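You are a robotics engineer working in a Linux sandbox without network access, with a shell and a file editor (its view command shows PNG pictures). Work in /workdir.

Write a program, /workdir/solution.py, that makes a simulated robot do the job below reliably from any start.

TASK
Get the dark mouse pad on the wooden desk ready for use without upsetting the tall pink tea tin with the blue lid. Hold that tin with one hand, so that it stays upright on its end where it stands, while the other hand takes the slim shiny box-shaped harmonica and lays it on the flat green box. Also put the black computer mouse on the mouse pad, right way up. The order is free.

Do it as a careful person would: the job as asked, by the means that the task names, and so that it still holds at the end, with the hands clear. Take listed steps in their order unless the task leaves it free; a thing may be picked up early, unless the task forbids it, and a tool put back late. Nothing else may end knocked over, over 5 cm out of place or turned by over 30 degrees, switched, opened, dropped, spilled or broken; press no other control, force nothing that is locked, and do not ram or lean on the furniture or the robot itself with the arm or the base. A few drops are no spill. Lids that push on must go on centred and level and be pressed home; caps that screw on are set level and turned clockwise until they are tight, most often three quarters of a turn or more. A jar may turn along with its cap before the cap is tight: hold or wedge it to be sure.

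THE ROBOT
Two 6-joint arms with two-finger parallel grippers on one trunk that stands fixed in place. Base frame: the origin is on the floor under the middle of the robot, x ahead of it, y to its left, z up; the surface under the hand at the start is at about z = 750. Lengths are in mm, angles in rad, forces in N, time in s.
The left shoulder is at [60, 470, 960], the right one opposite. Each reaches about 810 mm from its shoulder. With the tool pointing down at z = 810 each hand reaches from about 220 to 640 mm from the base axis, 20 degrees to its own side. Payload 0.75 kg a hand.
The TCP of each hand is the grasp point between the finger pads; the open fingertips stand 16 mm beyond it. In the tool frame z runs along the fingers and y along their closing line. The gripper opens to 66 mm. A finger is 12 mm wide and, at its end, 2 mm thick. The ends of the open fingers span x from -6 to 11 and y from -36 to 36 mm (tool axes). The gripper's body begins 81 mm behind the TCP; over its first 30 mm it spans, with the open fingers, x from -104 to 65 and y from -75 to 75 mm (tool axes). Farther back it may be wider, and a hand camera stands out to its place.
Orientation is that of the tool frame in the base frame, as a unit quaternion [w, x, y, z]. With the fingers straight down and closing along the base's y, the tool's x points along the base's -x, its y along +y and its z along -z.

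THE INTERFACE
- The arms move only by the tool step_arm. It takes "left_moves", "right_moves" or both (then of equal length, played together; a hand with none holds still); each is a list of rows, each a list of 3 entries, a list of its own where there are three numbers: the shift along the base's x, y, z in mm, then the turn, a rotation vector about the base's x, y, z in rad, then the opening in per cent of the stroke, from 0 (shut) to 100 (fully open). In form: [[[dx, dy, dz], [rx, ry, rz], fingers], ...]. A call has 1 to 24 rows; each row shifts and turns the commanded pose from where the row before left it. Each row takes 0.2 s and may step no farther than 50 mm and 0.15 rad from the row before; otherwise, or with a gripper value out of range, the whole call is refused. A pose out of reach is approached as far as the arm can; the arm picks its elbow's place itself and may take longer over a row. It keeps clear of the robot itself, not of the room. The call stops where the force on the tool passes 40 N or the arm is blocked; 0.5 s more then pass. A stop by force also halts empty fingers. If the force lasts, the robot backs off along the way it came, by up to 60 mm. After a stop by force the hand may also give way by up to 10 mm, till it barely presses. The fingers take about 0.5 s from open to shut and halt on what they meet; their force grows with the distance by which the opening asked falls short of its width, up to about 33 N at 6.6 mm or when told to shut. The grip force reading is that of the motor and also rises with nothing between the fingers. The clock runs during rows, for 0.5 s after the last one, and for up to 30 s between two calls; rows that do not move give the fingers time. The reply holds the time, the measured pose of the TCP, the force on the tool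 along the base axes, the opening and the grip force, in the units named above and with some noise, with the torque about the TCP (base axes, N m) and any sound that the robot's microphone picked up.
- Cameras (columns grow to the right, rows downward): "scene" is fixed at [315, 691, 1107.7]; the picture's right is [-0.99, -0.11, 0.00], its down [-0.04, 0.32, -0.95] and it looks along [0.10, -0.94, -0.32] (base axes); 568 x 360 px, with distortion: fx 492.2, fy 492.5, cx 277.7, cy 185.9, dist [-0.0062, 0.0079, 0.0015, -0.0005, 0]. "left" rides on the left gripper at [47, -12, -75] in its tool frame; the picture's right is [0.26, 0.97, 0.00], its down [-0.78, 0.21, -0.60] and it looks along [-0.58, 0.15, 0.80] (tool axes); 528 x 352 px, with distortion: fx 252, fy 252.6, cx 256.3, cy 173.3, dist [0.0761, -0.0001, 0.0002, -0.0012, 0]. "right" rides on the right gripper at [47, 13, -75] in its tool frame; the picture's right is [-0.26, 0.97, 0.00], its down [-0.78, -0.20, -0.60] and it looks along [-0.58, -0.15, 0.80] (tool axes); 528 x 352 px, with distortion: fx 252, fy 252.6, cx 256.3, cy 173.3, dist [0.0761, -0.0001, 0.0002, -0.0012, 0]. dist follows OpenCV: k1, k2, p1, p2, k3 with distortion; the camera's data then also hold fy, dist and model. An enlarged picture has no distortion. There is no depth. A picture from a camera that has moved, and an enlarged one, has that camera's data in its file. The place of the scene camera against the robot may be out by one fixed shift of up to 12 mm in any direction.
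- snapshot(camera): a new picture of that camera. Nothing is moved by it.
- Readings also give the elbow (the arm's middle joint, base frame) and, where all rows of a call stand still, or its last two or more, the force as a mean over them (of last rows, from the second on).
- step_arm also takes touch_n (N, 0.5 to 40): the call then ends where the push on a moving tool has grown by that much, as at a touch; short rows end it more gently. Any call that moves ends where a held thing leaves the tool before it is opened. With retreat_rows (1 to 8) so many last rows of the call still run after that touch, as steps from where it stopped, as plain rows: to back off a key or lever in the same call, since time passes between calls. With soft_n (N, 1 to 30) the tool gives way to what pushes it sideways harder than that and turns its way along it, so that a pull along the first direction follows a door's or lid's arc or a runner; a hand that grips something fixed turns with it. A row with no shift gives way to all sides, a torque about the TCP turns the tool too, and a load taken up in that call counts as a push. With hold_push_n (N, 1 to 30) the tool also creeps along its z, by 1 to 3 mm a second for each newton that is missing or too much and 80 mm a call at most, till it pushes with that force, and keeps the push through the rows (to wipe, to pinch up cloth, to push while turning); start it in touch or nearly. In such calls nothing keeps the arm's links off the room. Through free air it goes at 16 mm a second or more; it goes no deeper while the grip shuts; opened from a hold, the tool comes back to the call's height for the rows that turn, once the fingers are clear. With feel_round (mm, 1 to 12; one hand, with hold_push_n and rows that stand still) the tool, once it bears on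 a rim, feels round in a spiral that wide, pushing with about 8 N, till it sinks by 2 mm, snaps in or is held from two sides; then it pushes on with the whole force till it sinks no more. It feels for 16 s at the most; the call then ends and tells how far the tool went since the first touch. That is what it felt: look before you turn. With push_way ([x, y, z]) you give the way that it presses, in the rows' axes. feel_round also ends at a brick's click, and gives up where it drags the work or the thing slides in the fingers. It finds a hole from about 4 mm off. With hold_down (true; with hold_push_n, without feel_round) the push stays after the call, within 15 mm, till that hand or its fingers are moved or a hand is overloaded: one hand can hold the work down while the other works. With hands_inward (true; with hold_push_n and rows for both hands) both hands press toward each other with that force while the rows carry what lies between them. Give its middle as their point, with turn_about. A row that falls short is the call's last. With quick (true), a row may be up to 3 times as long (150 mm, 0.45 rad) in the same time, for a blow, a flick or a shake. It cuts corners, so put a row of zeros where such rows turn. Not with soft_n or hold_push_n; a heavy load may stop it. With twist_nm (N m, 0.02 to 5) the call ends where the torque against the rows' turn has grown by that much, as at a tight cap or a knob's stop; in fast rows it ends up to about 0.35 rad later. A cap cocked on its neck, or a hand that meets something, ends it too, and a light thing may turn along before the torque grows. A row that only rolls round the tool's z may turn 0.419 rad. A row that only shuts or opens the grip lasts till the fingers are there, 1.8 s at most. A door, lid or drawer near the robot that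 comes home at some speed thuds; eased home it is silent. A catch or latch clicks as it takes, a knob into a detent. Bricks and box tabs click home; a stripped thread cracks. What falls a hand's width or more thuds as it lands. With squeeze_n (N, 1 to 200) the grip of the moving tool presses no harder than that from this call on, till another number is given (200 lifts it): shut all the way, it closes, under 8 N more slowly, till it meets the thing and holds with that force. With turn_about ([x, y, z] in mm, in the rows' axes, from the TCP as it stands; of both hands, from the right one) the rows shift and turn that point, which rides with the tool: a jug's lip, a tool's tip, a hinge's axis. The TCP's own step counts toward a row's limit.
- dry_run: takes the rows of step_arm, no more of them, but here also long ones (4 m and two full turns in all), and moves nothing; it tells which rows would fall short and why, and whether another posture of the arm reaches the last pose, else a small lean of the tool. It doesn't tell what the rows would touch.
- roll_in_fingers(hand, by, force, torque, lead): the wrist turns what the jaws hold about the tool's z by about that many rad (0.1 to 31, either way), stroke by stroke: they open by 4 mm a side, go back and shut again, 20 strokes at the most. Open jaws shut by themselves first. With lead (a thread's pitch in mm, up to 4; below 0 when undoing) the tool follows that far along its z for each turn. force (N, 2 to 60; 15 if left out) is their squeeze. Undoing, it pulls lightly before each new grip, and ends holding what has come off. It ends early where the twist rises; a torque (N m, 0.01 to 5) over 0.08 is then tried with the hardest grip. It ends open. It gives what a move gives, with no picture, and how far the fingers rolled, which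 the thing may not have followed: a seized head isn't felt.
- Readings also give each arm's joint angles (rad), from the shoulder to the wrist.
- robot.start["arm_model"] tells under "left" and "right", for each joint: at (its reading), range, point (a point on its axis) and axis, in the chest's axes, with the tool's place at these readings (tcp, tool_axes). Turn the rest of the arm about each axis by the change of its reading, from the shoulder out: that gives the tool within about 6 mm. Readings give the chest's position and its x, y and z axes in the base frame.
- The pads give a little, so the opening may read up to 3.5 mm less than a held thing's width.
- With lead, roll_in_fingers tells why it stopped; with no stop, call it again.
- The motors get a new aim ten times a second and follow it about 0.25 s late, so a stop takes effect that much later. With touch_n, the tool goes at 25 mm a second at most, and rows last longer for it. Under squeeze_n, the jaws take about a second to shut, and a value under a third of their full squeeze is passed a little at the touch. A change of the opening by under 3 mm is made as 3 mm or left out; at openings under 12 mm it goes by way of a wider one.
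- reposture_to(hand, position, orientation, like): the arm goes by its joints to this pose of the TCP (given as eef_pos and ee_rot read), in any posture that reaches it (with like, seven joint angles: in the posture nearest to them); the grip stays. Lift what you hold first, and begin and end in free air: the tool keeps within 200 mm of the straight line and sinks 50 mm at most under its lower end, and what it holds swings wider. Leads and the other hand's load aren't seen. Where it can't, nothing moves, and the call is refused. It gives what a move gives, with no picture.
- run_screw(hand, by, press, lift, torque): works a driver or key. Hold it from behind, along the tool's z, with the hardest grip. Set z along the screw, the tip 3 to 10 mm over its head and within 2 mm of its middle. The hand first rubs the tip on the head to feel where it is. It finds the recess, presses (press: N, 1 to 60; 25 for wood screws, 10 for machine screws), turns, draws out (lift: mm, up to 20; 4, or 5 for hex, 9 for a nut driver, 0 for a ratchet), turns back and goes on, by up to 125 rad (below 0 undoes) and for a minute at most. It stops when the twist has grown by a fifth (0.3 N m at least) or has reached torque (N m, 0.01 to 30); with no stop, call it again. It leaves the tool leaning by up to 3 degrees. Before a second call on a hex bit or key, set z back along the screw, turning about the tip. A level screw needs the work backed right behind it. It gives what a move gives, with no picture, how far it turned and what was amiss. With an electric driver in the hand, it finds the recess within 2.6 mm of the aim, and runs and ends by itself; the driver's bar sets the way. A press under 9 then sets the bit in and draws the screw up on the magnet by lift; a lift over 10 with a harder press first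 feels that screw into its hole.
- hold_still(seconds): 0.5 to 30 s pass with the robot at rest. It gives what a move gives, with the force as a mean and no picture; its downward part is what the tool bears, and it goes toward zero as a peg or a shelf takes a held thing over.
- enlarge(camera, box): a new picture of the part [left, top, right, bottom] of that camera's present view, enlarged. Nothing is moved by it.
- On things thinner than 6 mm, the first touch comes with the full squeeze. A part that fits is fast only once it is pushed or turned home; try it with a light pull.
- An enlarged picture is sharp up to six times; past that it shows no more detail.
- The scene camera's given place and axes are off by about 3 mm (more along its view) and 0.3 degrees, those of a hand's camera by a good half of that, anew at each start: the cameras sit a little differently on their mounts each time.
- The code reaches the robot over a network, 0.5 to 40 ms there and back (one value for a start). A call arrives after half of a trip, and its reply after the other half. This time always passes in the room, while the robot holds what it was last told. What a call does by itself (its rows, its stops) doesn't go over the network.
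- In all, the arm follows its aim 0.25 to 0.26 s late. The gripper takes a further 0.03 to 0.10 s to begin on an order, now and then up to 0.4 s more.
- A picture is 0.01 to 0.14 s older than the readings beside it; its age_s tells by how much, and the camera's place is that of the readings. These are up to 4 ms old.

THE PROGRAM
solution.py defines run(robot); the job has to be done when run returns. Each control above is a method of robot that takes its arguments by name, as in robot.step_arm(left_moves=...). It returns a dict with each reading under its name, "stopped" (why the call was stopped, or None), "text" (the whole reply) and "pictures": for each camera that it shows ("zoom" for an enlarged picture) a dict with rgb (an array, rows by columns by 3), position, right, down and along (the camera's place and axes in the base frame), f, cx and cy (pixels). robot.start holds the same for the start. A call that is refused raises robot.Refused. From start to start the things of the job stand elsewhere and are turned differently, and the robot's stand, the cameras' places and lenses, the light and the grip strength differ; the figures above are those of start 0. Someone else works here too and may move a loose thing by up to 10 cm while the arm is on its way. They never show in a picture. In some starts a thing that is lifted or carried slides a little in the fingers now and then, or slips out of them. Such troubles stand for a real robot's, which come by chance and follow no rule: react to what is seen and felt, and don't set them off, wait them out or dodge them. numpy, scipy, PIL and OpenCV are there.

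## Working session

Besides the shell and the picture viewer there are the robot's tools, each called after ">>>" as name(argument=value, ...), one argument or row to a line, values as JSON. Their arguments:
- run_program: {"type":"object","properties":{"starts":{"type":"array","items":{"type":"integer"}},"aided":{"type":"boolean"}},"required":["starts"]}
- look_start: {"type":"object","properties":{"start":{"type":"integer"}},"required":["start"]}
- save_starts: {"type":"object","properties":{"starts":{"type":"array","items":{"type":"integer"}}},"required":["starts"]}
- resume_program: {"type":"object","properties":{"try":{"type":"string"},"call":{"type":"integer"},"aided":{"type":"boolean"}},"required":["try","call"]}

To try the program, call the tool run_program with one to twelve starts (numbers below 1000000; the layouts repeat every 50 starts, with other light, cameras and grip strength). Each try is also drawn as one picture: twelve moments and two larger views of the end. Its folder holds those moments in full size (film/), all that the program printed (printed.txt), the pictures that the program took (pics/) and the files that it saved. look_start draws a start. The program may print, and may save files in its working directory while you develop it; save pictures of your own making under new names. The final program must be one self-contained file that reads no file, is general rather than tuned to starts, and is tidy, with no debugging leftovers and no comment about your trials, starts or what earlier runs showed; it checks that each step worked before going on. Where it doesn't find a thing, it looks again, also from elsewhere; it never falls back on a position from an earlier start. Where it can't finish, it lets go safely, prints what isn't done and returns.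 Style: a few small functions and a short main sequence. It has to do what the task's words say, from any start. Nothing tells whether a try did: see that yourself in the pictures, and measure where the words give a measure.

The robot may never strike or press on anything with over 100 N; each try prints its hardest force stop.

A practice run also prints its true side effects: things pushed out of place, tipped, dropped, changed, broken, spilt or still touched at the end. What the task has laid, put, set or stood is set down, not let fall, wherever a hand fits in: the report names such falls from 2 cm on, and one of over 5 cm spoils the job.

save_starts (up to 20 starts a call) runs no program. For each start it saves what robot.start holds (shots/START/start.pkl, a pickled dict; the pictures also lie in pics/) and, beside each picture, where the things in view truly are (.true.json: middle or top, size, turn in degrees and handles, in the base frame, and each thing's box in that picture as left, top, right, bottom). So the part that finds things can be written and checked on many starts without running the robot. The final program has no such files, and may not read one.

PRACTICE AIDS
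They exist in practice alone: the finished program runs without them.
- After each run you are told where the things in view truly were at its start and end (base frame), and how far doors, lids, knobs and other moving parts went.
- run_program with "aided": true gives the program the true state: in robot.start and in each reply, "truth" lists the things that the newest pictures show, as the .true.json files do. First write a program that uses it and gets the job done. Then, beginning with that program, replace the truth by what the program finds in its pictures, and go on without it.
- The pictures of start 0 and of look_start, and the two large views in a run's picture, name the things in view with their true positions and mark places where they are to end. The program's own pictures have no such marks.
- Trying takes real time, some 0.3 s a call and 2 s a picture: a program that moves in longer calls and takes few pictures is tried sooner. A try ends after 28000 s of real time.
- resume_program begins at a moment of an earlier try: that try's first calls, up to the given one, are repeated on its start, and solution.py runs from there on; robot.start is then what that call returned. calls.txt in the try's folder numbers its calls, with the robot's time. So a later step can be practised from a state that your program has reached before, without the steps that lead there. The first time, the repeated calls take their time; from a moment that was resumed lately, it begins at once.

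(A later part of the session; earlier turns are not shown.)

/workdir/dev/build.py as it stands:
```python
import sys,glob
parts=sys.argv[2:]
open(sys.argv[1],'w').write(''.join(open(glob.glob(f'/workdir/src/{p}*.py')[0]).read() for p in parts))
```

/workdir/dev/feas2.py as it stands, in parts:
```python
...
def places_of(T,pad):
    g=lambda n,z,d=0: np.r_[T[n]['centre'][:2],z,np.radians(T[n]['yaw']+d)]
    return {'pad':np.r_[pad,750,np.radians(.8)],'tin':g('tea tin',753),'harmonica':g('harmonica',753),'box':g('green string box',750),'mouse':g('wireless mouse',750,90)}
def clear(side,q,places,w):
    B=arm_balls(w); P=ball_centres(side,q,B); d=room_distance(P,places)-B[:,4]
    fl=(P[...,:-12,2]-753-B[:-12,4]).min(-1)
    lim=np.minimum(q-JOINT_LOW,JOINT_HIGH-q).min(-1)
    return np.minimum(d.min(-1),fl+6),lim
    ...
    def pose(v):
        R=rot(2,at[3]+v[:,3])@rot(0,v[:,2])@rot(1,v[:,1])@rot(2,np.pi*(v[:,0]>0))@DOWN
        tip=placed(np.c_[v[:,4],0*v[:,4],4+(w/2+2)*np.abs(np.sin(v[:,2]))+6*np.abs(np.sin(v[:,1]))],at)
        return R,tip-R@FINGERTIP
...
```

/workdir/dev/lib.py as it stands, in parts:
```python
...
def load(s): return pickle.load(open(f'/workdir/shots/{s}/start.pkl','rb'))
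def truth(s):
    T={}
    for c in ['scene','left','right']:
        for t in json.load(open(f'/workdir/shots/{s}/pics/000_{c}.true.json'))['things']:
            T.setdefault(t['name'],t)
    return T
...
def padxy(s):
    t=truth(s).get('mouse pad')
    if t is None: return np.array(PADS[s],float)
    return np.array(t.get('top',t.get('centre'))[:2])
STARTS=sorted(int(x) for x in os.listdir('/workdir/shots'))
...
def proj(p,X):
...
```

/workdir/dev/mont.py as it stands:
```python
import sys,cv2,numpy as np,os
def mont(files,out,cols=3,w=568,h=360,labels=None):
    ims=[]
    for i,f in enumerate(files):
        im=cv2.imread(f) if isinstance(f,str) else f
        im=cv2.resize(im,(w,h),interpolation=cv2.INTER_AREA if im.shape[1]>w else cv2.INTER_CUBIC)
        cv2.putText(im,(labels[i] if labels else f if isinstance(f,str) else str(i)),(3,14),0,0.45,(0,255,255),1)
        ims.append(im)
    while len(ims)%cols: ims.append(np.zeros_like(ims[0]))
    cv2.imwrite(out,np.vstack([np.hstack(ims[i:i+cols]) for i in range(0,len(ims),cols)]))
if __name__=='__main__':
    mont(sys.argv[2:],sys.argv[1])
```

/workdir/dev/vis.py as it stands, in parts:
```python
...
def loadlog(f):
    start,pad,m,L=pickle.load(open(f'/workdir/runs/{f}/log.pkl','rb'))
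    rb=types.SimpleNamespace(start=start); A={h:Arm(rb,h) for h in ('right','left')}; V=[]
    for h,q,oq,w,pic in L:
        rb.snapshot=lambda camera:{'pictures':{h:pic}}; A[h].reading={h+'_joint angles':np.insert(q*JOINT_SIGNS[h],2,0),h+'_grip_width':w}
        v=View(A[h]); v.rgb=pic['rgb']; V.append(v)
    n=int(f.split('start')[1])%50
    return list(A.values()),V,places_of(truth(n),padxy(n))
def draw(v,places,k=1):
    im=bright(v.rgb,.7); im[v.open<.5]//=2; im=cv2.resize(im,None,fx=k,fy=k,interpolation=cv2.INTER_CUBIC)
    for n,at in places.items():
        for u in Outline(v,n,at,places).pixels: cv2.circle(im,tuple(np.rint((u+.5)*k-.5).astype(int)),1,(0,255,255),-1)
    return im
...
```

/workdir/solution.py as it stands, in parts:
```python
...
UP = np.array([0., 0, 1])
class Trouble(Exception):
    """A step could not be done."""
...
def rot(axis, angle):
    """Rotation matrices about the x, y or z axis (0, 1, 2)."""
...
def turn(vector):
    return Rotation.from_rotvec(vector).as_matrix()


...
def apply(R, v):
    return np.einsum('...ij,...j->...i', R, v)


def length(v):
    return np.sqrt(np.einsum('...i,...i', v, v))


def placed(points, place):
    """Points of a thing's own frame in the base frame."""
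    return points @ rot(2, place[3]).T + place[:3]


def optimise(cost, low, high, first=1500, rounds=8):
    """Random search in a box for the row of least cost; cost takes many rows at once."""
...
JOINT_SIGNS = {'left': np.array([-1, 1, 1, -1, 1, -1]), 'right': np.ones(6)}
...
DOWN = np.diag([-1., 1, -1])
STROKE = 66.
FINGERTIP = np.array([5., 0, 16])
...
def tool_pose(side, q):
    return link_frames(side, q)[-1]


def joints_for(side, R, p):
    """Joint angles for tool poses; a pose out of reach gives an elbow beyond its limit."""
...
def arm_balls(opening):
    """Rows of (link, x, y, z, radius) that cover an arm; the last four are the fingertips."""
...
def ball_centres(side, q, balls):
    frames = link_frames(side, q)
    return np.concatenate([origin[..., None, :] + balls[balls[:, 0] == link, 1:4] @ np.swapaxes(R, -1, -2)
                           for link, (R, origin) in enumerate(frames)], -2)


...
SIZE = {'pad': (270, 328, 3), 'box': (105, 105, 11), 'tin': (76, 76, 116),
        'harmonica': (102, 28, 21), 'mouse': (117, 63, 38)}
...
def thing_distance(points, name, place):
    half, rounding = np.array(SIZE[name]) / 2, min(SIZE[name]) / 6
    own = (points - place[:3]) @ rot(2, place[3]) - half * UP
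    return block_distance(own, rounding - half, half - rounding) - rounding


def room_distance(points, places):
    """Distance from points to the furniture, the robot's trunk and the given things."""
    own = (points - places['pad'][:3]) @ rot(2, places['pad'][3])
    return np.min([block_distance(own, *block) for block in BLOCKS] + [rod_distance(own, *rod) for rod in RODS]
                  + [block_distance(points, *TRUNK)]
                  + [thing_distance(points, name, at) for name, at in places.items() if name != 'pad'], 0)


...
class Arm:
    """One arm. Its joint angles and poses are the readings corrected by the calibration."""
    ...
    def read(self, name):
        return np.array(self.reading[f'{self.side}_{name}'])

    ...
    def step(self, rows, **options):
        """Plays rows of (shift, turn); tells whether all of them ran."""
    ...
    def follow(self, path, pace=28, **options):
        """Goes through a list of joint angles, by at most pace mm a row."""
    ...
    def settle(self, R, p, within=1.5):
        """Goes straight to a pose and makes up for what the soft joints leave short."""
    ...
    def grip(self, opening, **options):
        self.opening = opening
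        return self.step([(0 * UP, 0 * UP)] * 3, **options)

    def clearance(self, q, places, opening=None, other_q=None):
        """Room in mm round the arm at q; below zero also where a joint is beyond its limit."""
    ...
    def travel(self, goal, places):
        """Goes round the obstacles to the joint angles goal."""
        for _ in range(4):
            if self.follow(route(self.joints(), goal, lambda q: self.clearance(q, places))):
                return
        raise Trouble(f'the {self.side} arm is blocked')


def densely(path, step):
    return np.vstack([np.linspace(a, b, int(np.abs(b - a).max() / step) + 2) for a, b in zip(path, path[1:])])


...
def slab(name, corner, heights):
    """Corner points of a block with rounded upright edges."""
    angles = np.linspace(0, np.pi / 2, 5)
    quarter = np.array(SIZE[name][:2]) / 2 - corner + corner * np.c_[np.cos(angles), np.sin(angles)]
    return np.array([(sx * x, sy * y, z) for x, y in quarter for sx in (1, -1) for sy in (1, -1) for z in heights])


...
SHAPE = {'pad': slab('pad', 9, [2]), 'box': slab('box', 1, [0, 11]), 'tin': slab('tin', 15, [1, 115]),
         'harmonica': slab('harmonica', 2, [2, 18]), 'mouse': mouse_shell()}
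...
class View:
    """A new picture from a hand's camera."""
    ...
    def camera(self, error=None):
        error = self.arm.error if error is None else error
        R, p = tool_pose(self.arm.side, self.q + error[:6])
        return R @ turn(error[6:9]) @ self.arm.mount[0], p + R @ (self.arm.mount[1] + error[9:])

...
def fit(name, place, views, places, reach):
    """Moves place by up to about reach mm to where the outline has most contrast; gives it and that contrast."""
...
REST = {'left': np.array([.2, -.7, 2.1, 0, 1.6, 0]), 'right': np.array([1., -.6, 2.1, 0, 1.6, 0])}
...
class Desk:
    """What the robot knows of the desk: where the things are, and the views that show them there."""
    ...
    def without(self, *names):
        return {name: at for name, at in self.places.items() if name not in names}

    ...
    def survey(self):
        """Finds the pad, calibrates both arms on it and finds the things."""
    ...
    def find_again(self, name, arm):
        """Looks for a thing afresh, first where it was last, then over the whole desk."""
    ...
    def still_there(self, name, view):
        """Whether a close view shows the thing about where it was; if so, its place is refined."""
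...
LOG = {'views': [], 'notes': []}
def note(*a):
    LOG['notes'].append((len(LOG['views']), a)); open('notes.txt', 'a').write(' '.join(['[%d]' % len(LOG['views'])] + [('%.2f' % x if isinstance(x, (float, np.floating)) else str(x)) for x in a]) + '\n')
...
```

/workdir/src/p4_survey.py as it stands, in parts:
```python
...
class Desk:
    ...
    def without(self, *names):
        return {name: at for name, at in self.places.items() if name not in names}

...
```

>>> run_program(
  starts=[5],
  aided=true,
)

```text
start 5: the program crashed; ended at 3 s after 2 calls; force stops 0; side effects: none; picture: runs/009_start5/film.png
truly, at the start (base frame, mm): tea tin middle [490.0, 169.0, 809.0], turned -83.0 degrees; harmonica middle [431.0, 11.0, 763.0], turned -79.0 degrees; green string box middle [326.0, -186.0, 755.0], turned 177.0 degrees; wireless mouse middle [477.0, -148.0, 769.0], turned 136.0 degrees; mouse pad top [505.0, 91.0, 753.0], turned -90.0 degrees; foam windscreen middle [294.0, 292.0, 981.0], turned 136.0 degrees; microphone middle [287.0, 287.0, 949.0], turned to -0.0 degrees (shut -25.0, open 25.0); lid middle [490.0, 169.0, 860.0], turned -83.0 degrees; microphone plug middle [269.0, 273.0, 866.0], turned -90.0 degrees; computer glass door middle [492.0, -257.0, 958.0], turned to 0.0 degrees (shut 0.0, open 42.0); microphone cable middle [295.0, 296.0, 868.0]; boom head middle [339.0, 347.0, 903.0], turned to -0.0 degrees (shut -45.0, open 12.0); toy robot middle [363.0, -281.0, 820.0], turned -140.0 degrees; green string box flap middle [326.0, -185.0, 761.0], turned to -0.0 degrees (shut 0.0, open 150.0); second mouse button middle [445.0, -159.0, 773.0], slid to -0.0 (shut 0.0, open 1.0); scroll wheel middle [455.0, -171.0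, 772.0], turned to 0.0 degrees (shut 0.0, open 360.0)
truly, at the end (base frame, mm): tea tin middle [490.0, 169.0, 809.0], turned -83.0 degrees; harmonica middle [431.0, 11.0, 763.0], turned -79.0 degrees; green string box middle [326.0, -186.0, 755.0], turned 177.0 degrees; wireless mouse middle [477.0, -148.0, 769.0], turned 136.0 degrees; mouse pad top [505.0, 91.0, 753.0], turned -90.0 degrees; foam windscreen middle [294.0, 292.0, 981.0], turned 136.0 degrees; microphone middle [287.0, 287.0, 949.0], turned to -0.0 degrees (shut -25.0, open 25.0); lid middle [490.0, 169.0, 860.0], turned -83.0 degrees; microphone plug middle [269.0, 273.0, 866.0], turned -90.0 degrees; microphone cable middle [295.0, 296.0, 868.0]; boom head middle [339.0, 347.0, 903.0], turned to -0.0 degrees (shut -45.0, open 12.0); computer glass door middle [492.0, -257.0, 958.0], turned to 0.0 degrees (shut 0.0, open 42.0); mouse pad middle [505.0, 91.0, 751.0], turned -89.0 degrees; forward arrow key middle [484.0, 268.0, 778.0], slid to -0.0 (shut 0.0, open 4.0); end key middle [503.0, 267.0, 780.0], slid to -0.0 (shut 0.0, open 4.0); down arrow key middle [484.0, 287.0, 778.0], slid to -0.0 (shut 0.0, open 4.0)
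truly, parts that move: microphone turns from -25 (shut) to 25 (open) degrees: -0 at the start, -0 to -0 on the way, -0 at the end; computer glass door turns from 0 (shut) to 42 (open) degrees: 0 at the start, 0 to 0 on the way, 0 at the end; boom head turns from -45 (shut) to 12 (open) degrees: -0 at the start, -0 to -0 on the way, -0 at the end; green string box flap turns from 0 (shut) to 150 (open) degrees: -0 at the start, -0 to -0 on the way, -0 at the end; second mouse button slides from 0 (shut) to 1 (open) mm: -0 at the start, -0 to -0 on the way, -0 at the end; scroll wheel turns from 0 (shut) to 360 (open) degrees: 0 at the start, 0 to 0 on the way, 0 at the end; forward arrow key slides from 0 (shut) to 4 (open) mm: -0 at the start, -0 to -0 on the way, -0 at the end; end key slides from 0 (shut) to 4 (open) mm: -0 at the start, -0 to -0 on the way, -0 at the end
Traceback (most recent call last):
  File "solution.py", line 650, in run
    try: _run(robot)
         ~~~~^^^^^^^
  File "solution.py", line 601, in run
    desk=Desk(robot); desk.survey(); arm=desk.left
                      ~~~~~~~~~~~^^
  File "solution.py", line 566, in survey
    self.find_pad()
    ~~~~~~~~~~~~~^^
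  File "solution.py", line 539, in find_pad
    self.views = [View(self.right)]
                  ~~~~^^^^^^^^^^^^
  File "solution.py", line 636, in _logged
    LOG.setdefault('state', []).append(({k: v.copy() for k, v in LOG['desk'].places.items()}, arm.error.copy(), got['r'].get('truth'), got['r']['t']))
                                                                                                                                       ~~~~~~~~^^^^^
KeyError: 't'
```

```bash
cd /workdir; sed -i "s/got\['r'\]\['t'\]/arm.reading['t']/" src/x0_log.py; python dev/build.py solution.py p1 p2 p3 p4 x2 x0; wc -l src/*
```

```text
  177 src/p1_geometry.py
  115 src/p2_arm.py
  186 src/p3_vision.py
  120 src/p4_survey.py
   35 src/x0_log.py
   23 src/x1_collect.py
   21 src/x2_pinch.py
  677 total
```

>>> run_program(
  starts=[5],
  aided=true,
)

```text
start 5: the program ran to its end; ended at 113 s after 46 calls; force stops 0; side effects: tea tin is still touched; picture: runs/010_start5/film.png
truly, at the start (base frame, mm): tea tin middle [490.0, 169.0, 809.0], turned -83.0 degrees; harmonica middle [431.0, 11.0, 763.0], turned -79.0 degrees; green string box middle [326.0, -186.0, 755.0], turned 177.0 degrees; wireless mouse middle [477.0, -148.0, 769.0], turned 136.0 degrees; mouse pad top [505.0, 91.0, 753.0], turned -90.0 degrees; foam windscreen middle [294.0, 292.0, 981.0], turned 136.0 degrees; microphone middle [287.0, 287.0, 949.0], turned to -0.0 degrees (shut -25.0, open 25.0); lid middle [490.0, 169.0, 860.0], turned -83.0 degrees; microphone plug middle [269.0, 273.0, 866.0], turned -90.0 degrees; computer glass door middle [492.0, -257.0, 958.0], turned to 0.0 degrees (shut 0.0, open 42.0); microphone cable middle [295.0, 296.0, 868.0];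 boom head middle [339.0, 347.0, 903.0], turned to -0.0 degrees (shut -45.0, open 12.0); toy robot middle [363.0, -281.0, 820.0], turned -140.0 degrees; green string box flap middle [326.0, -185.0, 761.0], turned to -0.0 degrees (shut 0.0, open 150.0); second mouse button middle [445.0, -159.0, 773.0], slid to -0.0 (shut 0.0, open 1.0); scroll wheel middle [455.0, -171.0, 772.0], turned to 0.0 degrees (shut 0.0, open 360.0)
truly, at the end (base frame, mm): tea tin middle [507.0, 177.0, 809.0], turned -73.0 degrees; harmonica middle [431.0, 11.0, 763.0], turned -79.0 degrees; green string box middle [326.0, -186.0, 755.0], turned 177.0 degrees; wireless mouse middle [477.0, -148.0, 769.0], turned 136.0 degrees; mouse pad top [505.0, 91.0, 753.0], turned -90.0 degrees; lid middle [507.0, 177.0, 860.0], turned -73.0 degrees; mouse pad middle [505.0, 91.0, 751.0], turned -89.0 degrees; forward arrow key middle [484.0, 268.0, 778.0], slid to -0.0 (shut 0.0, open 4.0); down arrow key middle [484.0, 287.0, 778.0], slid to -0.0 (shut 0.0, open 4.0); back arrow key middle [485.0, 306.0, 778.0], slid to -0.0 (shut 0.0, open 4.0); second shift key middle [504.0, 312.0, 780.0], slid to -0.0 (shut 0.0, open 4.0); second control key middle [485.0, 325.0, 778.0], slid to -0.0 (shut 0.0, open 4.0); slash key middle [505.0, 338.0, 780.0], slid to -0.0 (shut 0.0, open 4.0); function key middle [486.0, 344.0, 778.0], slid to -0.0 (shut 0.0, open 4.0); full stop key middle [505.0, 357.0, 780.0], slid to -0.0 (shut 0.0, open 4.0); second alt key middle [486.0, 363.0, 778.0], slid to -0.0 (shut 0.0, open 4.0)
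truly, parts that move: microphone turns from -25 (shut) to 25 (open) degrees: -0 at the start, -0 to -0 on the way, -0 at the end; computer glass door turns from 0 (shut) to 42 (open) degrees: 0 at the start, 0 to 0 on the way, 0 at the end; boom head turns from -45 (shut) to 12 (open) degrees: -0 at the start, -0 to -0 on the way, -0 at the end; green string box flap turns from 0 (shut) to 150 (open) degrees: -0 at the start, -0 to -0 on the way, -0 at the end; second mouse button slides from 0 (shut) to 1 (open) mm: -0 at the start, -0 to -0 on the way, -0 at the end; scroll wheel turns from 0 (shut) to 360 (open) degrees: 0 at the start, 0 to 0 on the way, 0 at the end; forward arrow key slides from 0 (shut) to 4 (open) mm: -0 at the start, -0 to -0 on the way, -0 at the end; end key slides from 0 (shut) to 4 (open) mm: -0 at the start, -0 to -0 on the way, -0 at the end
2 0.0 0.0 [ 0.02 -0.39  3.29]; 2 0.0 0.1 [ 0.16 -0.59  4.3 ]; 2 0.0 0.1 [ 0.58 -0.74  5.58];
```

```bash
cd /workdir/dev; cat ../runs/010_start5/notes.txt; cat > show.py <<'E'
from vis import *
def loadstate(f):
    A,V,T=loadlog(f); st,P,le,re_=pickle.load(open(f'/workdir/runs/{f}/state.pkl','rb')); A[0].error,A[1].error=re_,le
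    return A,V,T,st,P
if __name__=='__main__':
    f=sys.argv[1]; A,V,T,st,P=loadstate(f); idx=[int(x) for x in sys.argv[2:]] or range(9,len(V))
    ims=[draw(V[i],st[i+1][0] if i+1<len(st) else P) for i in idx]
    c=3 if len(ims)<=9 else 4
    mont(ims,'m1.png',cols=min(c,len(ims)),w=528 if c==3 else 420,h=352 if c==3 else 280,labels=['%d t%.0f'%(i,st[i][3]) for i in idx])
E
python show.py 010_start5
```

```text
[1] search tin [492.81 159.94 753.     0.16] 0.76 [0.76, 0.74, 0.09, 0.27]
[6] search tin [507.47 164.5  753.     0.12] 0.71 [0.71, 0.71, 0.27, 0.27]
[9] search tin [496.19 172.27 753.     0.11] 0.69 [0.69, 0.39, 0.28, 0.36]
[9] search box [ 333.63 -184.71  750.     -0.05] 0.81 [0.81, 0.71, 0.33, 0.39]
[9] search mouse [ 485.19 -144.67  750.      3.97] 0.75 [0.75, 0.34, 0.33, 0.24]
[9] search harmonica [439.02  13.43 753.     1.76] 0.74 [0.74, 0.58, 0.0, 0.59]
[9] pinch [ 0.15  0.9  -0.99 70.  ] 0.00
[10] close tin [-2.32  0.53  0.    0.  ] 0.36
[10] at [0.47 0.17 1.91]
[10] at [-0.83 -0.47  0.03]
```

View /workdir/dev/m1.png

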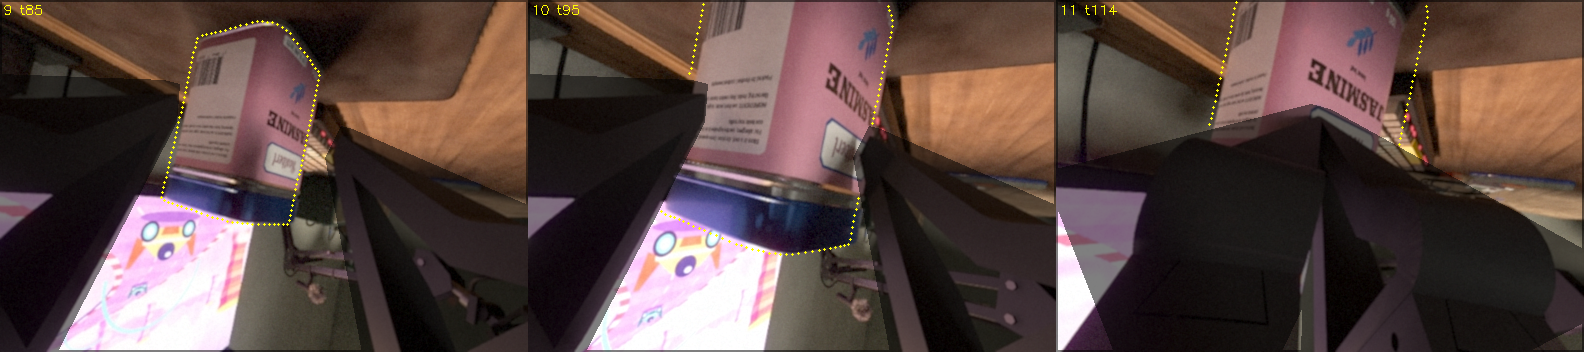

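```bash
cd /workdir/src; cat > p5_skills.py <<'E'


# ---------------------------------------------------------------- holding the tin

def crowding(arm, q, places, wanted, **options):
    """The cost of postures (first axis: stages of a move) that are close to things or stretched out."""
    return (np.maximum(wanted - arm.clearance(q, places, **options).min(0), 0)**2 / 8
            + 8 * np.maximum(.8 - q[..., 2].min(0), 0))


TIN_SPAN = 54.


def tin_grip(place, v, back=0, up=0):
    """The tin is wider than the gripper opens, so one fingertip goes on its lid and one against its wall.

    v holds the wall, the lean toward it, the lean along it and the side of the camera.
    """
    wall, lean, sideways, flip = v.T
    facing = rot(2, place[3] + np.pi / 2 * np.floor(wall))
    R = facing @ rot(1, -lean) @ rot(0, sideways) @ rot(2, np.sign(flip) * np.pi / 2) @ DOWN
    inward = (TIN_SPAN / 2 + 1) * np.cos(lean) - 6 * np.abs(np.sin(sideways)) * np.sin(lean) - 36 - back
    height = SIZE['tin'][2] - (TIN_SPAN / 2 + 1) * np.sin(lean) + 6 * np.abs(np.sin(sideways)) * np.cos(lean) + up
    return R, place[:3] + apply(facing, np.stack([inward, 0 * inward, height], -1)) - R @ FINGERTIP


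def plan_tin_grip(desk):
    """Chooses a grip on the tin that leaves the right hand room at the harmonica."""
    room = {name: desk.places[name] for name in ('pad', 'harmonica')}
    desk.left.travel(REST['left'], desk.places) if desk.left.pose()[1][2] < 930 else None
    v, _ = plan_grasp(desk, 'harmonica', desk.places['harmonica'], REST['left'])
    taking = joints_for('right', *grasp_pose('harmonica', desk.places['harmonica'], v, up=20))

    def cost(v):
        q = np.stack([joints_for('left', *tin_grip(desk.places['tin'], v, *away)) for away in ((0, 0), (45, 55))])
        return (crowding(desk.left, q, room, 25, other_q=REST['right'])
                + crowding(desk.left, q[:1], {'pad': room['pad']}, 50, other_q=taking) / 10
                + ((v[:, 1] - .62) / .15)**2 + (v[:, 2] / .4)**2)

    best, least = optimise(cost, [0, .5, -.8, -1], [3.99, .85, .8, 1], 2500)
    note('tin grip', best, least)
    return best


def hold_tin(desk):
    """Steadies the tin with the left hand and leaves that hand pressing on it."""
    arm = desk.left
    for _ in range(4):
        v = plan_tin_grip(desk)
        arm.opening = STROKE
        arm.travel(joints_for('left', *tin_grip(desk.places['tin'], v, 45, 55)), desk.places)
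        if desk.still_there('tin', View(arm)):
            arm.opening = TIN_SPAN
            for away in ((10, 20), (5, 8), (0, 4)):
                arm.settle(*tin_grip(desk.places['tin'], v, *away))
            press = dict(hold_push_n=4, push_way=[0, 0, -1])
            arm.step([(0 * UP, 0 * UP)] * 8, **press)
            note('pressed', arm.pose()[1] - tin_grip(desk.places['tin'], v)[1], arm.read('wrist_force'), arm.read('grip_width'))
            arm.grip(TIN_SPAN - 6, squeeze_n=7)
            arm.step([(0 * UP, 0 * UP)] * 5, hold_down=True, **press)
            off = arm.pose()[1] - tin_grip(desk.places['tin'], v)[1]
            note('held', off, arm.read('wrist_force'), arm.read('grip_width'), arm.read('finger_force'), arm.reading['text'][-200:])
            if length(off) < 10 and arm.read('finger_force') > 2:
                return
            let_go_of_tin(desk)
        desk.find_again('tin', arm)
    raise Trouble('the tin could not be held')


def let_go_of_tin(desk):
    arm = desk.left
    arm.grip(STROKE)
    R, p = arm.pose()
    arm.settle(R, p + 25 * UP - 12 * R[:, 2], 6)
    arm.settle(R, p + 50 * UP - 30 * R[:, 2], 8)


# ---------------------------------------------------------------- picking and placing

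# Where along a thing the fingers may take it (the mouse: behind its buttons), and how far askew.
GRIP_RANGE = {'harmonica': (-32, 32), 'mouse': (-28, -24)}
GRIP_SKEW = {'harmonica': .4, 'mouse': .02}
GRIP_ROLL = {'harmonica': .4, 'mouse': .45}


def grasp_opening(name):
    return min(SIZE[name][1] + 20, STROKE)


def grasp_pose(name, place, v, up=0, back=0):
    """The tool's pose across a thing; v holds the camera's side, pitch, roll, skew and the place along the thing."""
    flip, pitch, roll, skew, along = v.T
    across = rot(2, place[..., 3] + skew)
    R = across @ rot(0, roll) @ rot(1, pitch) @ rot(2, np.pi * (flip > 0)) @ DOWN
    half = grasp_opening(name) / 2 + 1
    tips = np.stack([-8 * np.sin(pitch), -np.sign(roll) * half * (1 - np.cos(roll)),
                     2.5 + (half + 2) * np.abs(np.sin(roll)) + 6 * np.abs(np.sin(pitch)) + up], -1)
    middle = place[..., :3] + along[..., None] * rot(2, place[..., 3])[..., 0]
    return R, middle + apply(across, tips) - R @ FINGERTIP - back * R[..., 2]


def plan_grasp(desk, name, place, other_q=None):
    """The best grasp of a thing at place, and its cost."""
    rest, span = desk.without(name), GRIP_RANGE[name]

    def cost(v):
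        q = np.stack([joints_for('right', *grasp_pose(name, place, v, *away)) for away in ((0, 0), (40, 0), (25, 50))])
        return (crowding(desk.right, q, rest, 14, opening=grasp_opening(name), other_q=other_q)
                + (v[:, 1] / .7)**2 + (v[:, 2] / .2)**2 + (v[:, 3] / .25)**2 + ((v[:, 4] - np.mean(span)) / 25)**2)

    limits = np.array([1, 1.1, GRIP_ROLL[name], GRIP_SKEW[name]])
    return optimise(cost, [*-limits, span[0]], [*limits, span[1]], 3000)


def holds(arm, name):
    return .72 * SIZE[name][1] < arm.read('grip_width') < min(1.25 * SIZE[name][1], STROKE - 1)


def back_off(arm, opening):
    """Opens the fingers and lifts them clear."""
    arm.grip(opening)
    R, p = arm.pose()
    arm.settle(R, p + 45 * UP, 8)


def pick(desk, name):
    """Takes a thing with the right hand; tells whether it is held."""
    arm = desk.right
    v, cost = plan_grasp(desk, name, desk.places[name])
    note('grasp', name, v, cost)
    if cost > 12:
        raise Trouble(f'the {name} lies where the hand cannot take it')
    arm.opening = STROKE
    arm.travel(joints_for('right', *grasp_pose(name, desk.places[name], v, 25, 50)), desk.places)
    arm.settle(*grasp_pose(name, desk.places[name], v, 25, 50), 6)
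    if not desk.still_there(name, View(arm)):
        return False
    arm.opening = grasp_opening(name)
    for up, within in ((SIZE[name][2] + 4, 2), (SIZE[name][2] / 2, 1.2), (0, 1.5)):
        reached = arm.settle(*grasp_pose(name, desk.places[name], v, up), within)
        note('down', arm.pose()[1] - grasp_pose(name, desk.places[name], v, up)[1], arm.read('wrist_force'))
    if reached and length(arm.pose()[1] - grasp_pose(name, desk.places[name], v)[1]) < 5:
        arm.grip(0, squeeze_n=25)
        note('closed', arm.read('grip_width'), arm.read('finger_force'))
        if holds(arm, name):
            desk.places[name][3] += v[3]
            return True
    back_off(arm, grasp_opening(name))
    return False


class Load:
    """A thing in the right hand; it is carried level."""

    def __init__(self, desk, name):
        self.desk, self.name, self.arm = desk, name, desk.right
        self.note_place(desk.places[name])

    def note_place(self, place):
        R, p = self.arm.pose()
        self.R, self.p = rot(2, -place[3]) @ R, rot(2, -place[3]) @ (p - place[:3])

    def place(self):
        R, p = self.arm.pose()
        M = R @ self.R.T
        return np.r_[p - M @ self.p, np.arctan2(M[1, 0], M[0, 0])]

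    def tool(self, place):
        turned = rot(2, place[..., 3])
        return turned @ self.R, place[..., :3] + turned @ self.p

    def plan(self, support):
        """A way over the desk that ends above the support, as a row of places."""
        start, under, rest = self.place(), self.desk.places[support], self.desk.without(self.name, support)
        free = (np.array(SIZE[support][:2]) - 140).clip(0) / 2
        top, corners = under[2] + SIZE[support][2], slab(self.name, 1, [0])[::3]
        body = np.vstack([corners, corners * (0, 1, 1), corners * (.5, 1, 1)])

        def ways(v):
            end = np.c_[placed(np.c_[v[:, :2], 0 * v[:, 0]], under)[:, :2], 0 * v[:, 0] + top + 16, start[3] + v[:, 2]]
            via = (start + end) / 2 + v[:, 3:]
            return np.concatenate([np.linspace(start + 0 * end, via, 6), np.linspace(via, end, 6)[1:], [end - (0, 0, 16, 0)]])

        def cost(v):
            way = ways(v)
            q = joints_for('right', *self.tool(way))
            gap = room_distance(way[..., None, :3] + body @ np.swapaxes(rot(2, way[..., 3]), -1, -2), rest).min(-1)
            return (crowding(self.arm, q[1:], rest, 18, opening=SIZE[self.name][1]) + np.maximum(14 - gap[1:].min(0), 0)**2 / 8
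                    + np.maximum(35 - gap[-1], 0) / 5 + (np.diff(q, axis=0)**2).sum((0, 2))
                    + length(v[:, :2]) / 60 + length(v[:, 3:5]) / 100 + v[:, 5] / 12)

        best, least = optimise(cost, [*-free, -3.3, -150, -150, 0, -1], [*free, 3.3, 150, 150, 40, 1], 600, 6)
        note('carry', best, least)
        if least > 40:
            raise Trouble(f'there is no way for the {self.name} to the {support}')
        return ways(best[None])[:-1, 0]

    def carry(self, way):
        self.arm.follow(joints_for('right', *self.tool(densely(way, 4))), 20)
        return holds(self.arm, self.name)


def put_on(desk, name, support):
    """Carries the held thing to the support and sets it down; tells whether it stayed in the hand till then."""
    arm, load = desk.right, Load(desk, name)
    arm.settle(*load.tool(load.place() + (0, 0, 20, 0)), 5)
    for _ in range(3):
        if not holds(arm, name):
            break
        way = load.plan(support)
        if not load.carry(way):
            break
        arm.settle(*load.tool(way[-1]), 5)
        desk.places[name] = load.place()
        view = View(arm)
        note('in hand', fit(name, desk.places[name], [view], desk.without(support), 12), desk.places[name], arm.read('grip_width'))
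        if support == 'pad' or desk.still_there(support, view):
            arm.settle(*load.tool(way[-1] - (0, 0, 9, 0)), 2.5)
            arm.follow([joints_for('right', *load.tool(way[-1] - (0, 0, 17, 0)))], 4)
            desk.places[name] = np.r_[load.place()[:2], way[-1][2] - 16, load.place()[3]]
            note('set', load.place() - desk.places[name], arm.read('wrist_force'), arm.read('grip_width'))
            kept = holds(arm, name)
            back_off(arm, grasp_opening(name))
            return kept
    back_off(arm, grasp_opening(name))
    return False


def lies_on(desk, name, support):
    """Whether the thing, as last seen, lies well within its support."""
    own = (desk.places[name][:3] - desk.places[support][:3]) @ rot(2, desk.places[support][3])
    return (np.abs(own[:2]) < np.array(SIZE[support][:2]) / 2 - {'box': 28, 'pad': 50}[support]).all()


def bring(desk, name, support):
    """Brings a thing onto its support, looking again and starting over after a miss or a slip."""
    for _ in range(6):
        if pick(desk, name):
            put_on(desk, name, support)
        desk.find_again(name, desk.right)
        if lies_on(desk, name, support):
            return
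    raise Trouble(f'the {name} could not be brought onto the {support}')


def run(robot):
    desk = Desk(robot)
    desk.survey()
    hold_tin(desk)
    bring(desk, 'harmonica', 'box')
    desk.left.reading = desk.right.reading
    note('tin after', desk.left.pose()[1], desk.left.read('wrist_force'), desk.left.read('grip_width'), desk.left.read('finger_force'))
    let_go_of_tin(desk)
    desk.left.travel(REST['left'], desk.places)
    bring(desk, 'mouse', 'pad')
    desk.right.travel(REST['right'], desk.places)
E
cd /workdir; python dev/build.py solution.py p1 p2 p3 p4 p5 x0; cat > dev/fake.py <<'E'
"""Kinematic stand-in for the robot with flat-coloured pictures, to try the flow offline."""
import sys,os,numpy as np,time,cv2,traceback; sys.path.insert(0,'/workdir')
import solution as S
from lib import load,truth,padxy,STARTS,proj
from feas2 import places_of
COL={'pad':(85,55,45),'box':(50,120,60),'tin':(120,130,190),'harmonica':(200,200,200),'mouse':(35,30,32)}
class Fake:
    def __init__(s,n,P=None):
        s.start=load(n); s.r=dict(s.start); s.r['stopped']=None; s.P=P or places_of(truth(n),padxy(n)); s.minc={}; s.rows=0; s.held=None
        s.mount={h:S.Arm(s,h).mount for h in S.SHOULDER}
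    def q(s,h): return np.delete(s.r[h+'_joint angles'],2)*S.JOINT_SIGNS[h]
    def step_arm(s,left_moves=None,right_moves=None,**k):
        s.r=dict(s.r)
        for h,m in(('left',left_moves),('right',right_moves)):
            if not m: continue
            R,p=S.tool_pose(h,s.q(h)); Q=[s.q(h)]
            for d,w,g in m:
                assert np.linalg.norm(d)<=50 and np.linalg.norm(w)<=.15,(d,w)
                R=S.turn(w)@R; p=p+d; Q.append(S.joints_for(h,R,p)); s.rows+=1
                tip=p+R@S.FINGERTIP
                if h=='right' and g==0 and not s.held and hasattr(s,'push') or (h=='right' and g==0 and not s.held and s.r[h+'_grip_width']<5):
                    for n in('mouse','harmonica'):
                        for _ in range(30):
                            if S.thing_distance(tip*[1,1,0]+[0,0,s.P[n][2]+8],n,s.P[n])<4 and tip[2]<775:
                                at=s.P[n]; u=np.array(d[:2])/(np.linalg.norm(d[:2])+1e-9); r=tip[:2]-at[:2]; a=r[0]*u[1]-r[1]*u[0]; c=.3*S.SIZE[n][0]
                                s.P[n]=at+np.r_[u*c*c,0,a]/(a*a+c*c)
            Q=np.array(Q); assert np.abs(np.diff(Q,axis=0)).max()<.5,np.abs(np.diff(Q,axis=0)).max()
            w=g*.66; s.r[h+'_finger_force']=5
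            if h=='right':
                if g>0: s.held=None
                elif not s.held and s.r[h+'_grip_width']>30:
                    for n in('mouse','harmonica'):
                        if S.thing_distance(tip,n,s.P[n])<3: s.held=(n,R.T@S.rot(2,s.P[n][3]),R.T@(s.P[n][:3]-p))
                if s.held:
                    n,a,b=s.held; M=R@a; s.P[n]=np.r_[p+R@b,np.arctan2(M[1,0],M[0,0])]; w=S.SIZE[n][1]-1
            B=S.arm_balls(w); C=S.ball_centres(h,Q[1:],B); o='left' if h=='right' else 'right'; Bo=S.arm_balls(66); Co=S.ball_centres(o,s.q(o),Bo)
            for key,v in((h[0]+'room',S.room_distance(C,{k:v for k,v in s.P.items() if k=='pad' or (k=='tin' and h=='right')})-B[:,4]),('arms',S.length(C[:,:,None]-Co)-B[:,4,None]-Bo[:,4])):
                if s.rows>8: s.minc[key]=min(s.minc.get(key,999),int(v.min()))
            s.r[h+'_joint angles']=np.insert(Q[-1]*S.JOINT_SIGNS[h],2,0); s.r[h+'_grip_width']=w
        return s.r
    def hold_still(s,seconds): return s.r
    def snapshot(s,camera):
        R,p=S.tool_pose(camera,s.q(camera)); C=R@s.mount[camera][0]; pic=dict(s.start['pictures'][camera]); pic.update(position=p+R@s.mount[camera][1],right=C[:,0],down=C[:,1],along=C[:,2],dist=np.zeros(5))
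        im=np.zeros((352,528,3),np.uint8)+np.uint8([170,110,65])
        for n in['pad','box']+sorted(['tin','mouse','harmonica'],key=lambda n:-S.length(s.P[n][:3]-pic['position'])):
            X=S.placed(S.SHAPE[n],s.P[n]); a=X[:,None]+np.linspace(0,1,9)[:,None,None,None]*(X-X[:,None]) if n=='pad' else X
            uv,z=proj(pic,a.reshape(-1,3)); uv=uv[z>15]
            if len(uv)>2: cv2.fillConvexPoly(im,cv2.convexHull(np.rint(uv*8).astype(np.int32)),COL[n],cv2.LINE_AA,3)
        pic['rgb']=im; return {'pictures':{camera:pic}}
def one(n,P=None):
    d=f'/tmp/fake{n}'; os.makedirs(d,exist_ok=True); os.chdir(d); open('notes.txt','w'); S.LOG.clear(); S.LOG.update(views=[],notes=[])
    f=Fake(n%50,P); t=time.time(); msg=''
    try: S.run(f)
    except Exception as e: msg=repr(e) if isinstance(e,S.Trouble) else traceback.format_exc()[-500:]
    costs=' '.join('%s %.1f'%(a[0][:5],a[-1]) for k,a in S.LOG['notes'] if a[0] in('grasp','carry','tin grip','shove'))
    return '%2d %3.0fs rows %d views %d %s | %s | har %.0f mouse %s %s'%(n,time.time()-t,f.rows,len(S.LOG['views']),list(f.minc.values()),costs,S.length(f.P['harmonica'][:2]-f.P['box'][:2]),(f.P['mouse']-f.P['pad'])[:2].round(),msg)
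if __name__=='__main__':
    import multiprocessing as mp
    with mp.Pool(2) as pool:
        for o in pool.imap(one,list(map(int,sys.argv[1:])) or STARTS): print(o,flush=True)
E
cd dev; export OMP_NUM_THREADS=1 OPENBLAS_NUM_THREADS=1; python fake.py 5 3; cat /tmp/fake5/notes.txt | cut -c1-150
```

```text
 5  15s rows 637 views 15 [13, 98, 35] | tin g 0.0 grasp 0.1 carry 0.8 grasp 2.1 | har 1 mouse [ -28. -239.]  "/workdir/solution.py", line 56, in optimise
    costs = cost(rows)
  File "/workdir/solution.py", line 785, in cost
    gap = room_distance(way[..., None, :3] + body @ np.swapaxes(rot(2, way[..., 3]), -1, -2), rest).min(-1)
          ~~~~~~~~~~~~~^^^^^^^^^^^^^^^^^^^^^^^^^^^^^^^^^^^^^^^^^^^^^^^^^^^^^^^^^^^^^^^^^^^^^^^^^^^^
  File "/workdir/solution.py", line 174, in room_distance
    own = (points - places['pad'][:3]) @ rot(2, places['pad'][3])
                    ~~~~~~^^^^^^^
KeyError: 'pad'

 3  15s rows 640 views 15 [13, 75, 52] | tin g 0.0 grasp 1.1 carry 1.7 grasp 0.0 | har 2 mouse [ -67. -238.]  "/workdir/solution.py", line 56, in optimise
    costs = cost(rows)
  File "/workdir/solution.py", line 785, in cost
    gap = room_distance(way[..., None, :3] + body @ np.swapaxes(rot(2, way[..., 3]), -1, -2), rest).min(-1)
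          ~~~~~~~~~~~~~^^^^^^^^^^^^^^^^^^^^^^^^^^^^^^^^^^^^^^^^^^^^^^^^^^^^^^^^^^^^^^^^^^^^^^^^^^^^
  File "/workdir/solution.py", line 174, in room_distance
    own = (points - places['pad'][:3]) @ rot(2, places['pad'][3])
                    ~~~~~~^^^^^^^
KeyError: 'pad'

[1] search tin [493.6  160.49 753.     0.24] 0.98 [0.31, 0.2, 0.16, 0.98]
[6] search tin [497.06 161.24 753.     0.12] 0.97 [0.97, 0.17, 0.48, 0.16]
[9] search tin [489.57 167.3  753.     0.12] 0.96 [0.96, 0.14, 0.35, 0.37]
[9] search box [ 326.18 -186.11  750.     -0.03] 0.99 [0.99, 0.38, 0.43, 0.44]
[9] search mouse [ 476.54 -148.29  750.      3.94] 0.99 [0.99, 0.28, 0.33, 0.25]
[9] search harmonica [430.79  10.54 753.     1.76] 0.92 [0.92, 0.66, 0.7, 0.29]
[9] tin grip [3.77 0.62 0.   0.54] 0.00
[10] close tin [0.   1.79 0.   0.01] 0.96
[10] pressed [0. 0. 4.] [ 0.1 -0.8  0.3] 54.0
[10] held [0. 0. 4.] [ 0.1 -0.8  0.3] 48.00000000000001 5 ight_joint angles: [0.895, 0.225, 0.0, 1.342, 0.0, 1.585, 0.89]
right_elbow: [138.1, -373.1, 1239.0]
chest position: [-0.0, -0.0, 959.9]
chest axes: [[1.0, 0.0, 0.0], [0.0, 1.0, 0.0], [0.0, 0.0, 1.0]]
[10] grasp harmonica [ 0.02 -0.18 -0.02 -0.01 -1.51] 0.08
[11] close harmonica [ 0.43 -0.61  0.    0.  ] 0.95
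[11] down [ 0. -0. -0.] [-0.7 -0.4  1. ]
[11] down [0. 0. 0.] [-0.7 -0.4  1. ]
[11] down [ 0.  0. -0.] [-0.7 -0.4  1. ]
[11] closed 27 5
[11] carry [  0.     0.     2.22 -10.57   0.14   0.52   0.17] 0.80
[12] in hand (array([ 325.7 , -186.66,  777.  ,   -2.3 ]), np.float32(0.82769096)) [ 326.18 -186.11  777.     -2.31] 27
[12] close box [ 0.47  0.56  0.   -0.02] 1.00
[12] set [ 0.  0. -1.  0.] [-0.7 -0.4  1. ] 27
[14] search harmonica [ 325.12 -186.83  761.      0.84] 0.75 [0.75, 0.49, 0.48, 0.48]
[14] tin after [491.9  191.14 869.77] [ 0.1 -0.8  0.3] 48.00000000000001 5
[14] grasp mouse [  0.58   0.11   0.29   0.   -24.64] 2.10
[15] close mouse [ 0.41  0.14  0.   -0.  ] 0.99
[15] down [0. 0. 0.] [-0.7 -0.4  1. ]
[15] down [0. 0. 0.] [-0.7 -0.4  1. ]
[15] down [ 0.  0. -0.] [-0.7 -0.4  1. ]
[15] closed 62 5
```

```bash
cd /workdir; python - <<'E'
s=open('src/p4_survey.py').read()
s=s.replace("        return {name: at for name, at in self.places.items() if name not in names}","        \"\"\"The places of all other things; the pad stays in, as the furniture is placed by it.\"\"\"\n        return {name: at for name, at in self.places.items() if name == 'pad' or name not in names}")
open('src/p4_survey.py','w').write(s)
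s=open('src/p5_skills.py').read()
s=s.replace(", arm.reading['text'][-200:])",")")
open('src/p5_skills.py','w').write(s)
E
python dev/build.py solution.py p1 p2 p3 p4 p5 x0; cd dev; export OMP_NUM_THREADS=1 OPENBLAS_NUM_THREADS=1; python fake.py 5 3
```

```text
 5  17s rows 765 views 18 [13, 98, 35] | tin g 0.0 grasp 0.1 carry 0.8 grasp 2.1 carry 1.9 | har 1 mouse [-33. -76.] 
 3  18s rows 772 views 18 [13, 75, 52] | tin g 0.0 grasp 1.1 carry 1.7 grasp 0.0 carry 2.4 | har 2 mouse [-55. -78.] 
```

>>> run_program(
  starts=[5],
  aided=true,
)

```text
start 5: the program crashed; ended at 206 s after 97 calls; force stops 1, the hardest at 43 N; side effects: tea tin is still touched; tea tin/cap is still touched; picture: runs/011_start5/film.png
truly, at the start (base frame, mm): tea tin middle [490.0, 169.0, 809.0], turned -83.0 degrees; harmonica middle [431.0, 11.0, 763.0], turned -79.0 degrees; green string box middle [326.0, -186.0, 755.0], turned 177.0 degrees; wireless mouse middle [477.0, -148.0, 769.0], turned 136.0 degrees; mouse pad top [505.0, 91.0, 753.0], turned -90.0 degrees; foam windscreen middle [294.0, 292.0, 981.0], turned 136.0 degrees; microphone middle [287.0, 287.0, 949.0], turned to -0.0 degrees (shut -25.0, open 25.0); lid middle [490.0, 169.0, 860.0], turned -83.0 degrees; microphone plug middle [269.0, 273.0, 866.0], turned -90.0 degrees; computer glass door middle [492.0, -257.0, 958.0], turned to 0.0 degrees (shut 0.0, open 42.0); microphone cable middle [295.0, 296.0, 868.0]; boom head middle [339.0, 347.0, 903.0], turned to -0.0 degrees (shut -45.0, open 12.0); toy robot middle [363.0, -281.0, 820.0], turned -140.0 degrees; green string box flap middle [326.0, -185.0, 761.0], turned to -0.0 degrees (shut 0.0, open 150.0); second mouse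 button middle [445.0, -159.0, 773.0], slid to -0.0 (shut 0.0, open 1.0); scroll wheel middle [455.0, -171.0, 772.0], turned to 0.0 degrees (shut 0.0, open 360.0)
truly, at the end (base frame, mm): tea tin middle [492.0, 159.0, 809.0], turned -83.0 degrees; harmonica middle [327.0, -184.0, 772.0], turned 49.0 degrees; green string box middle [326.0, -185.0, 755.0], turned 177.0 degrees; wireless mouse middle [477.0, -148.0, 769.0], turned 136.0 degrees; mouse pad top [506.0, 88.0, 753.0], turned -90.0 degrees; lid middle [492.0, 159.0, 860.0], turned -83.0 degrees; end key middle [503.0, 267.0, 780.0], slid to -0.0 (shut 0.0, open 4.0); forward arrow key middle [484.0, 268.0, 778.0], slid to -0.0 (shut 0.0, open 4.0); home key middle [560.0, 265.0, 786.0], slid to -0.0 (shut 0.0, open 4.0); up arrow key middle [503.0, 286.0, 780.0], slid to -0.0 (shut 0.0, open 4.0); down arrow key middle [484.0, 287.0, 778.0], slid to -0.0 (shut 0.0, open 4.0); backslash key middle [541.0, 290.0, 784.0], slid to -0.0 (shut 0.0, open 4.0); back arrow key middle [485.0, 306.0, 778.0], slid to -0.0 (shut 0.0, open 4.0); delete key middle [583.0, 284.0, 788.0], slid to -0.0 (shut 0.0, open 4.0); mouse pad middle [506.0, 88.0, 751.0], turned -89.0 degrees; second shift key middle [504.0, 312.0, 780.0], slid to -0.0 (shut 0.0, open 4.0)
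truly, parts that move: microphone turns from -25 (shut) to 25 (open) degrees: -0 at the start, -0 to -0 on the way, -0 at the end; computer glass door turns from 0 (shut) to 42 (open) degrees: 0 at the start, 0 to 0 on the way, 0 at the end; boom head turns from -45 (shut) to 12 (open) degrees: -0 at the start, -0 to -0 on the way, -0 at the end; green string box flap turns from 0 (shut) to 150 (open) degrees: -0 at the start, -0 to -0 on the way, -0 at the end; second mouse button slides from 0 (shut) to 1 (open) mm: -0 at the start, -0 to -0 on the way, -0 at the end; scroll wheel turns from 0 (shut) to 360 (open) degrees: 0 at the start, 0 to 0 on the way, 0 at the end; forward arrow key slides from 0 (shut) to 4 (open) mm: -0 at the start, -0 to -0 on the way, -0 at the end; end key slides from 0 (shut) to 4 (open) mm: -0 at the start, -0 to -0 on the way, -0 at the end
Traceback (most recent call last):
  File "solution.py", line 886, in run
    try: _run(robot)
         ~~~~^^^^^^^
  File "solution.py", line 849, in run
    bring(desk, 'harmonica', 'box')
    ~~~~~^^^^^^^^^^^^^^^^^^^^^^^^^^
  File "solution.py", line 837, in bring
    if pick(desk, name):
       ~~~~^^^^^^^^^^^^
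  File "solution.py", line 731, in pick
    raise Trouble(f'the {name} lies where the hand cannot take it')
<run_path>.Trouble: the harmonica lies where the hand cannot take it
```

```bash
cd /workdir/dev; tail -n +7 ../runs/011_start5/notes.txt | cut -c1-220; python show.py 011_start5
```

```text
[9] tin grip [ 3.92  0.62 -0.    1.  ] 0.00
[10] close tin [ 1.03  0.08  0.   -0.  ] 0.81
[10] pressed [ 2.89 -2.83  1.3 ] [ 0.3  2.5 10.4] 55.1
[10] held [ 3.93 -2.6   1.83] [0.  3.3 9.9] 52.8 6.5
[10] grasp harmonica [ 0.29 -0.23 -0.02  0.   -2.14] 0.13
[11] close harmonica [ 0.49  2.83  0.   -0.01] 0.74
[11] down [ 0.35 -0.35 -1.16] [-12.7 -15.2   3.6]
[11] down [-0.46  0.16 -1.03] [-13.9 -17.5   3.7]
[11] down [-1.41 -1.03 -3.29] [-11.6 -14.4   0.8]
[11] closed 27.3 21.9
[11] carry [  0.     0.     2.23 -11.25   0.55   0.17   0.14] 0.76
[12] in hand (array([ 333.87, -184.91,  779.79,   -2.31]), np.float32(0.46019146)) [ 332.55 -184.77  779.79   -2.29] 27.3
[12] close box [0.22 0.73 0.   0.  ] 0.70
[12] set [0.   0.   1.37 0.  ] [1.3 1.7 6.9] 27.3
[14] search harmonica [ 369.66 -183.87  761.      1.52] 0.55 [0.55, 0.0, 0.39, 0.44]
[14] grasp harmonica [-0.87  0.23  0.14  0.   -4.17] 2.25
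[15] close harmonica [ 2.37 -5.48  0.   -0.  ] 0.56
[15] down [-1.22 -0.19  1.55] [0.1 2.4 6. ]
[15] down [ 1.04 -0.69  0.56] [-3.7 -7.7 10.2]
[15] STOP right 194.70 stopped in row 3 (right hand): the force on the tool passed its limit at 43 N (the readings are from [-1.6  0.   3.4] [ 0.77  0.67  1.51 -0.06  1.22 -0.76]
[15] down [ 1.59  1.72 10.42] [-1.6  0.   3.4]
[17] search harmonica [ 643.03 -161.53  750.      1.82] 0.51 [0.46, 0.51, 0.36, 0.0]
[17] grasp harmonica [ 0.36  0.68 -0.4   0.4  21.3 ] 126.73
```

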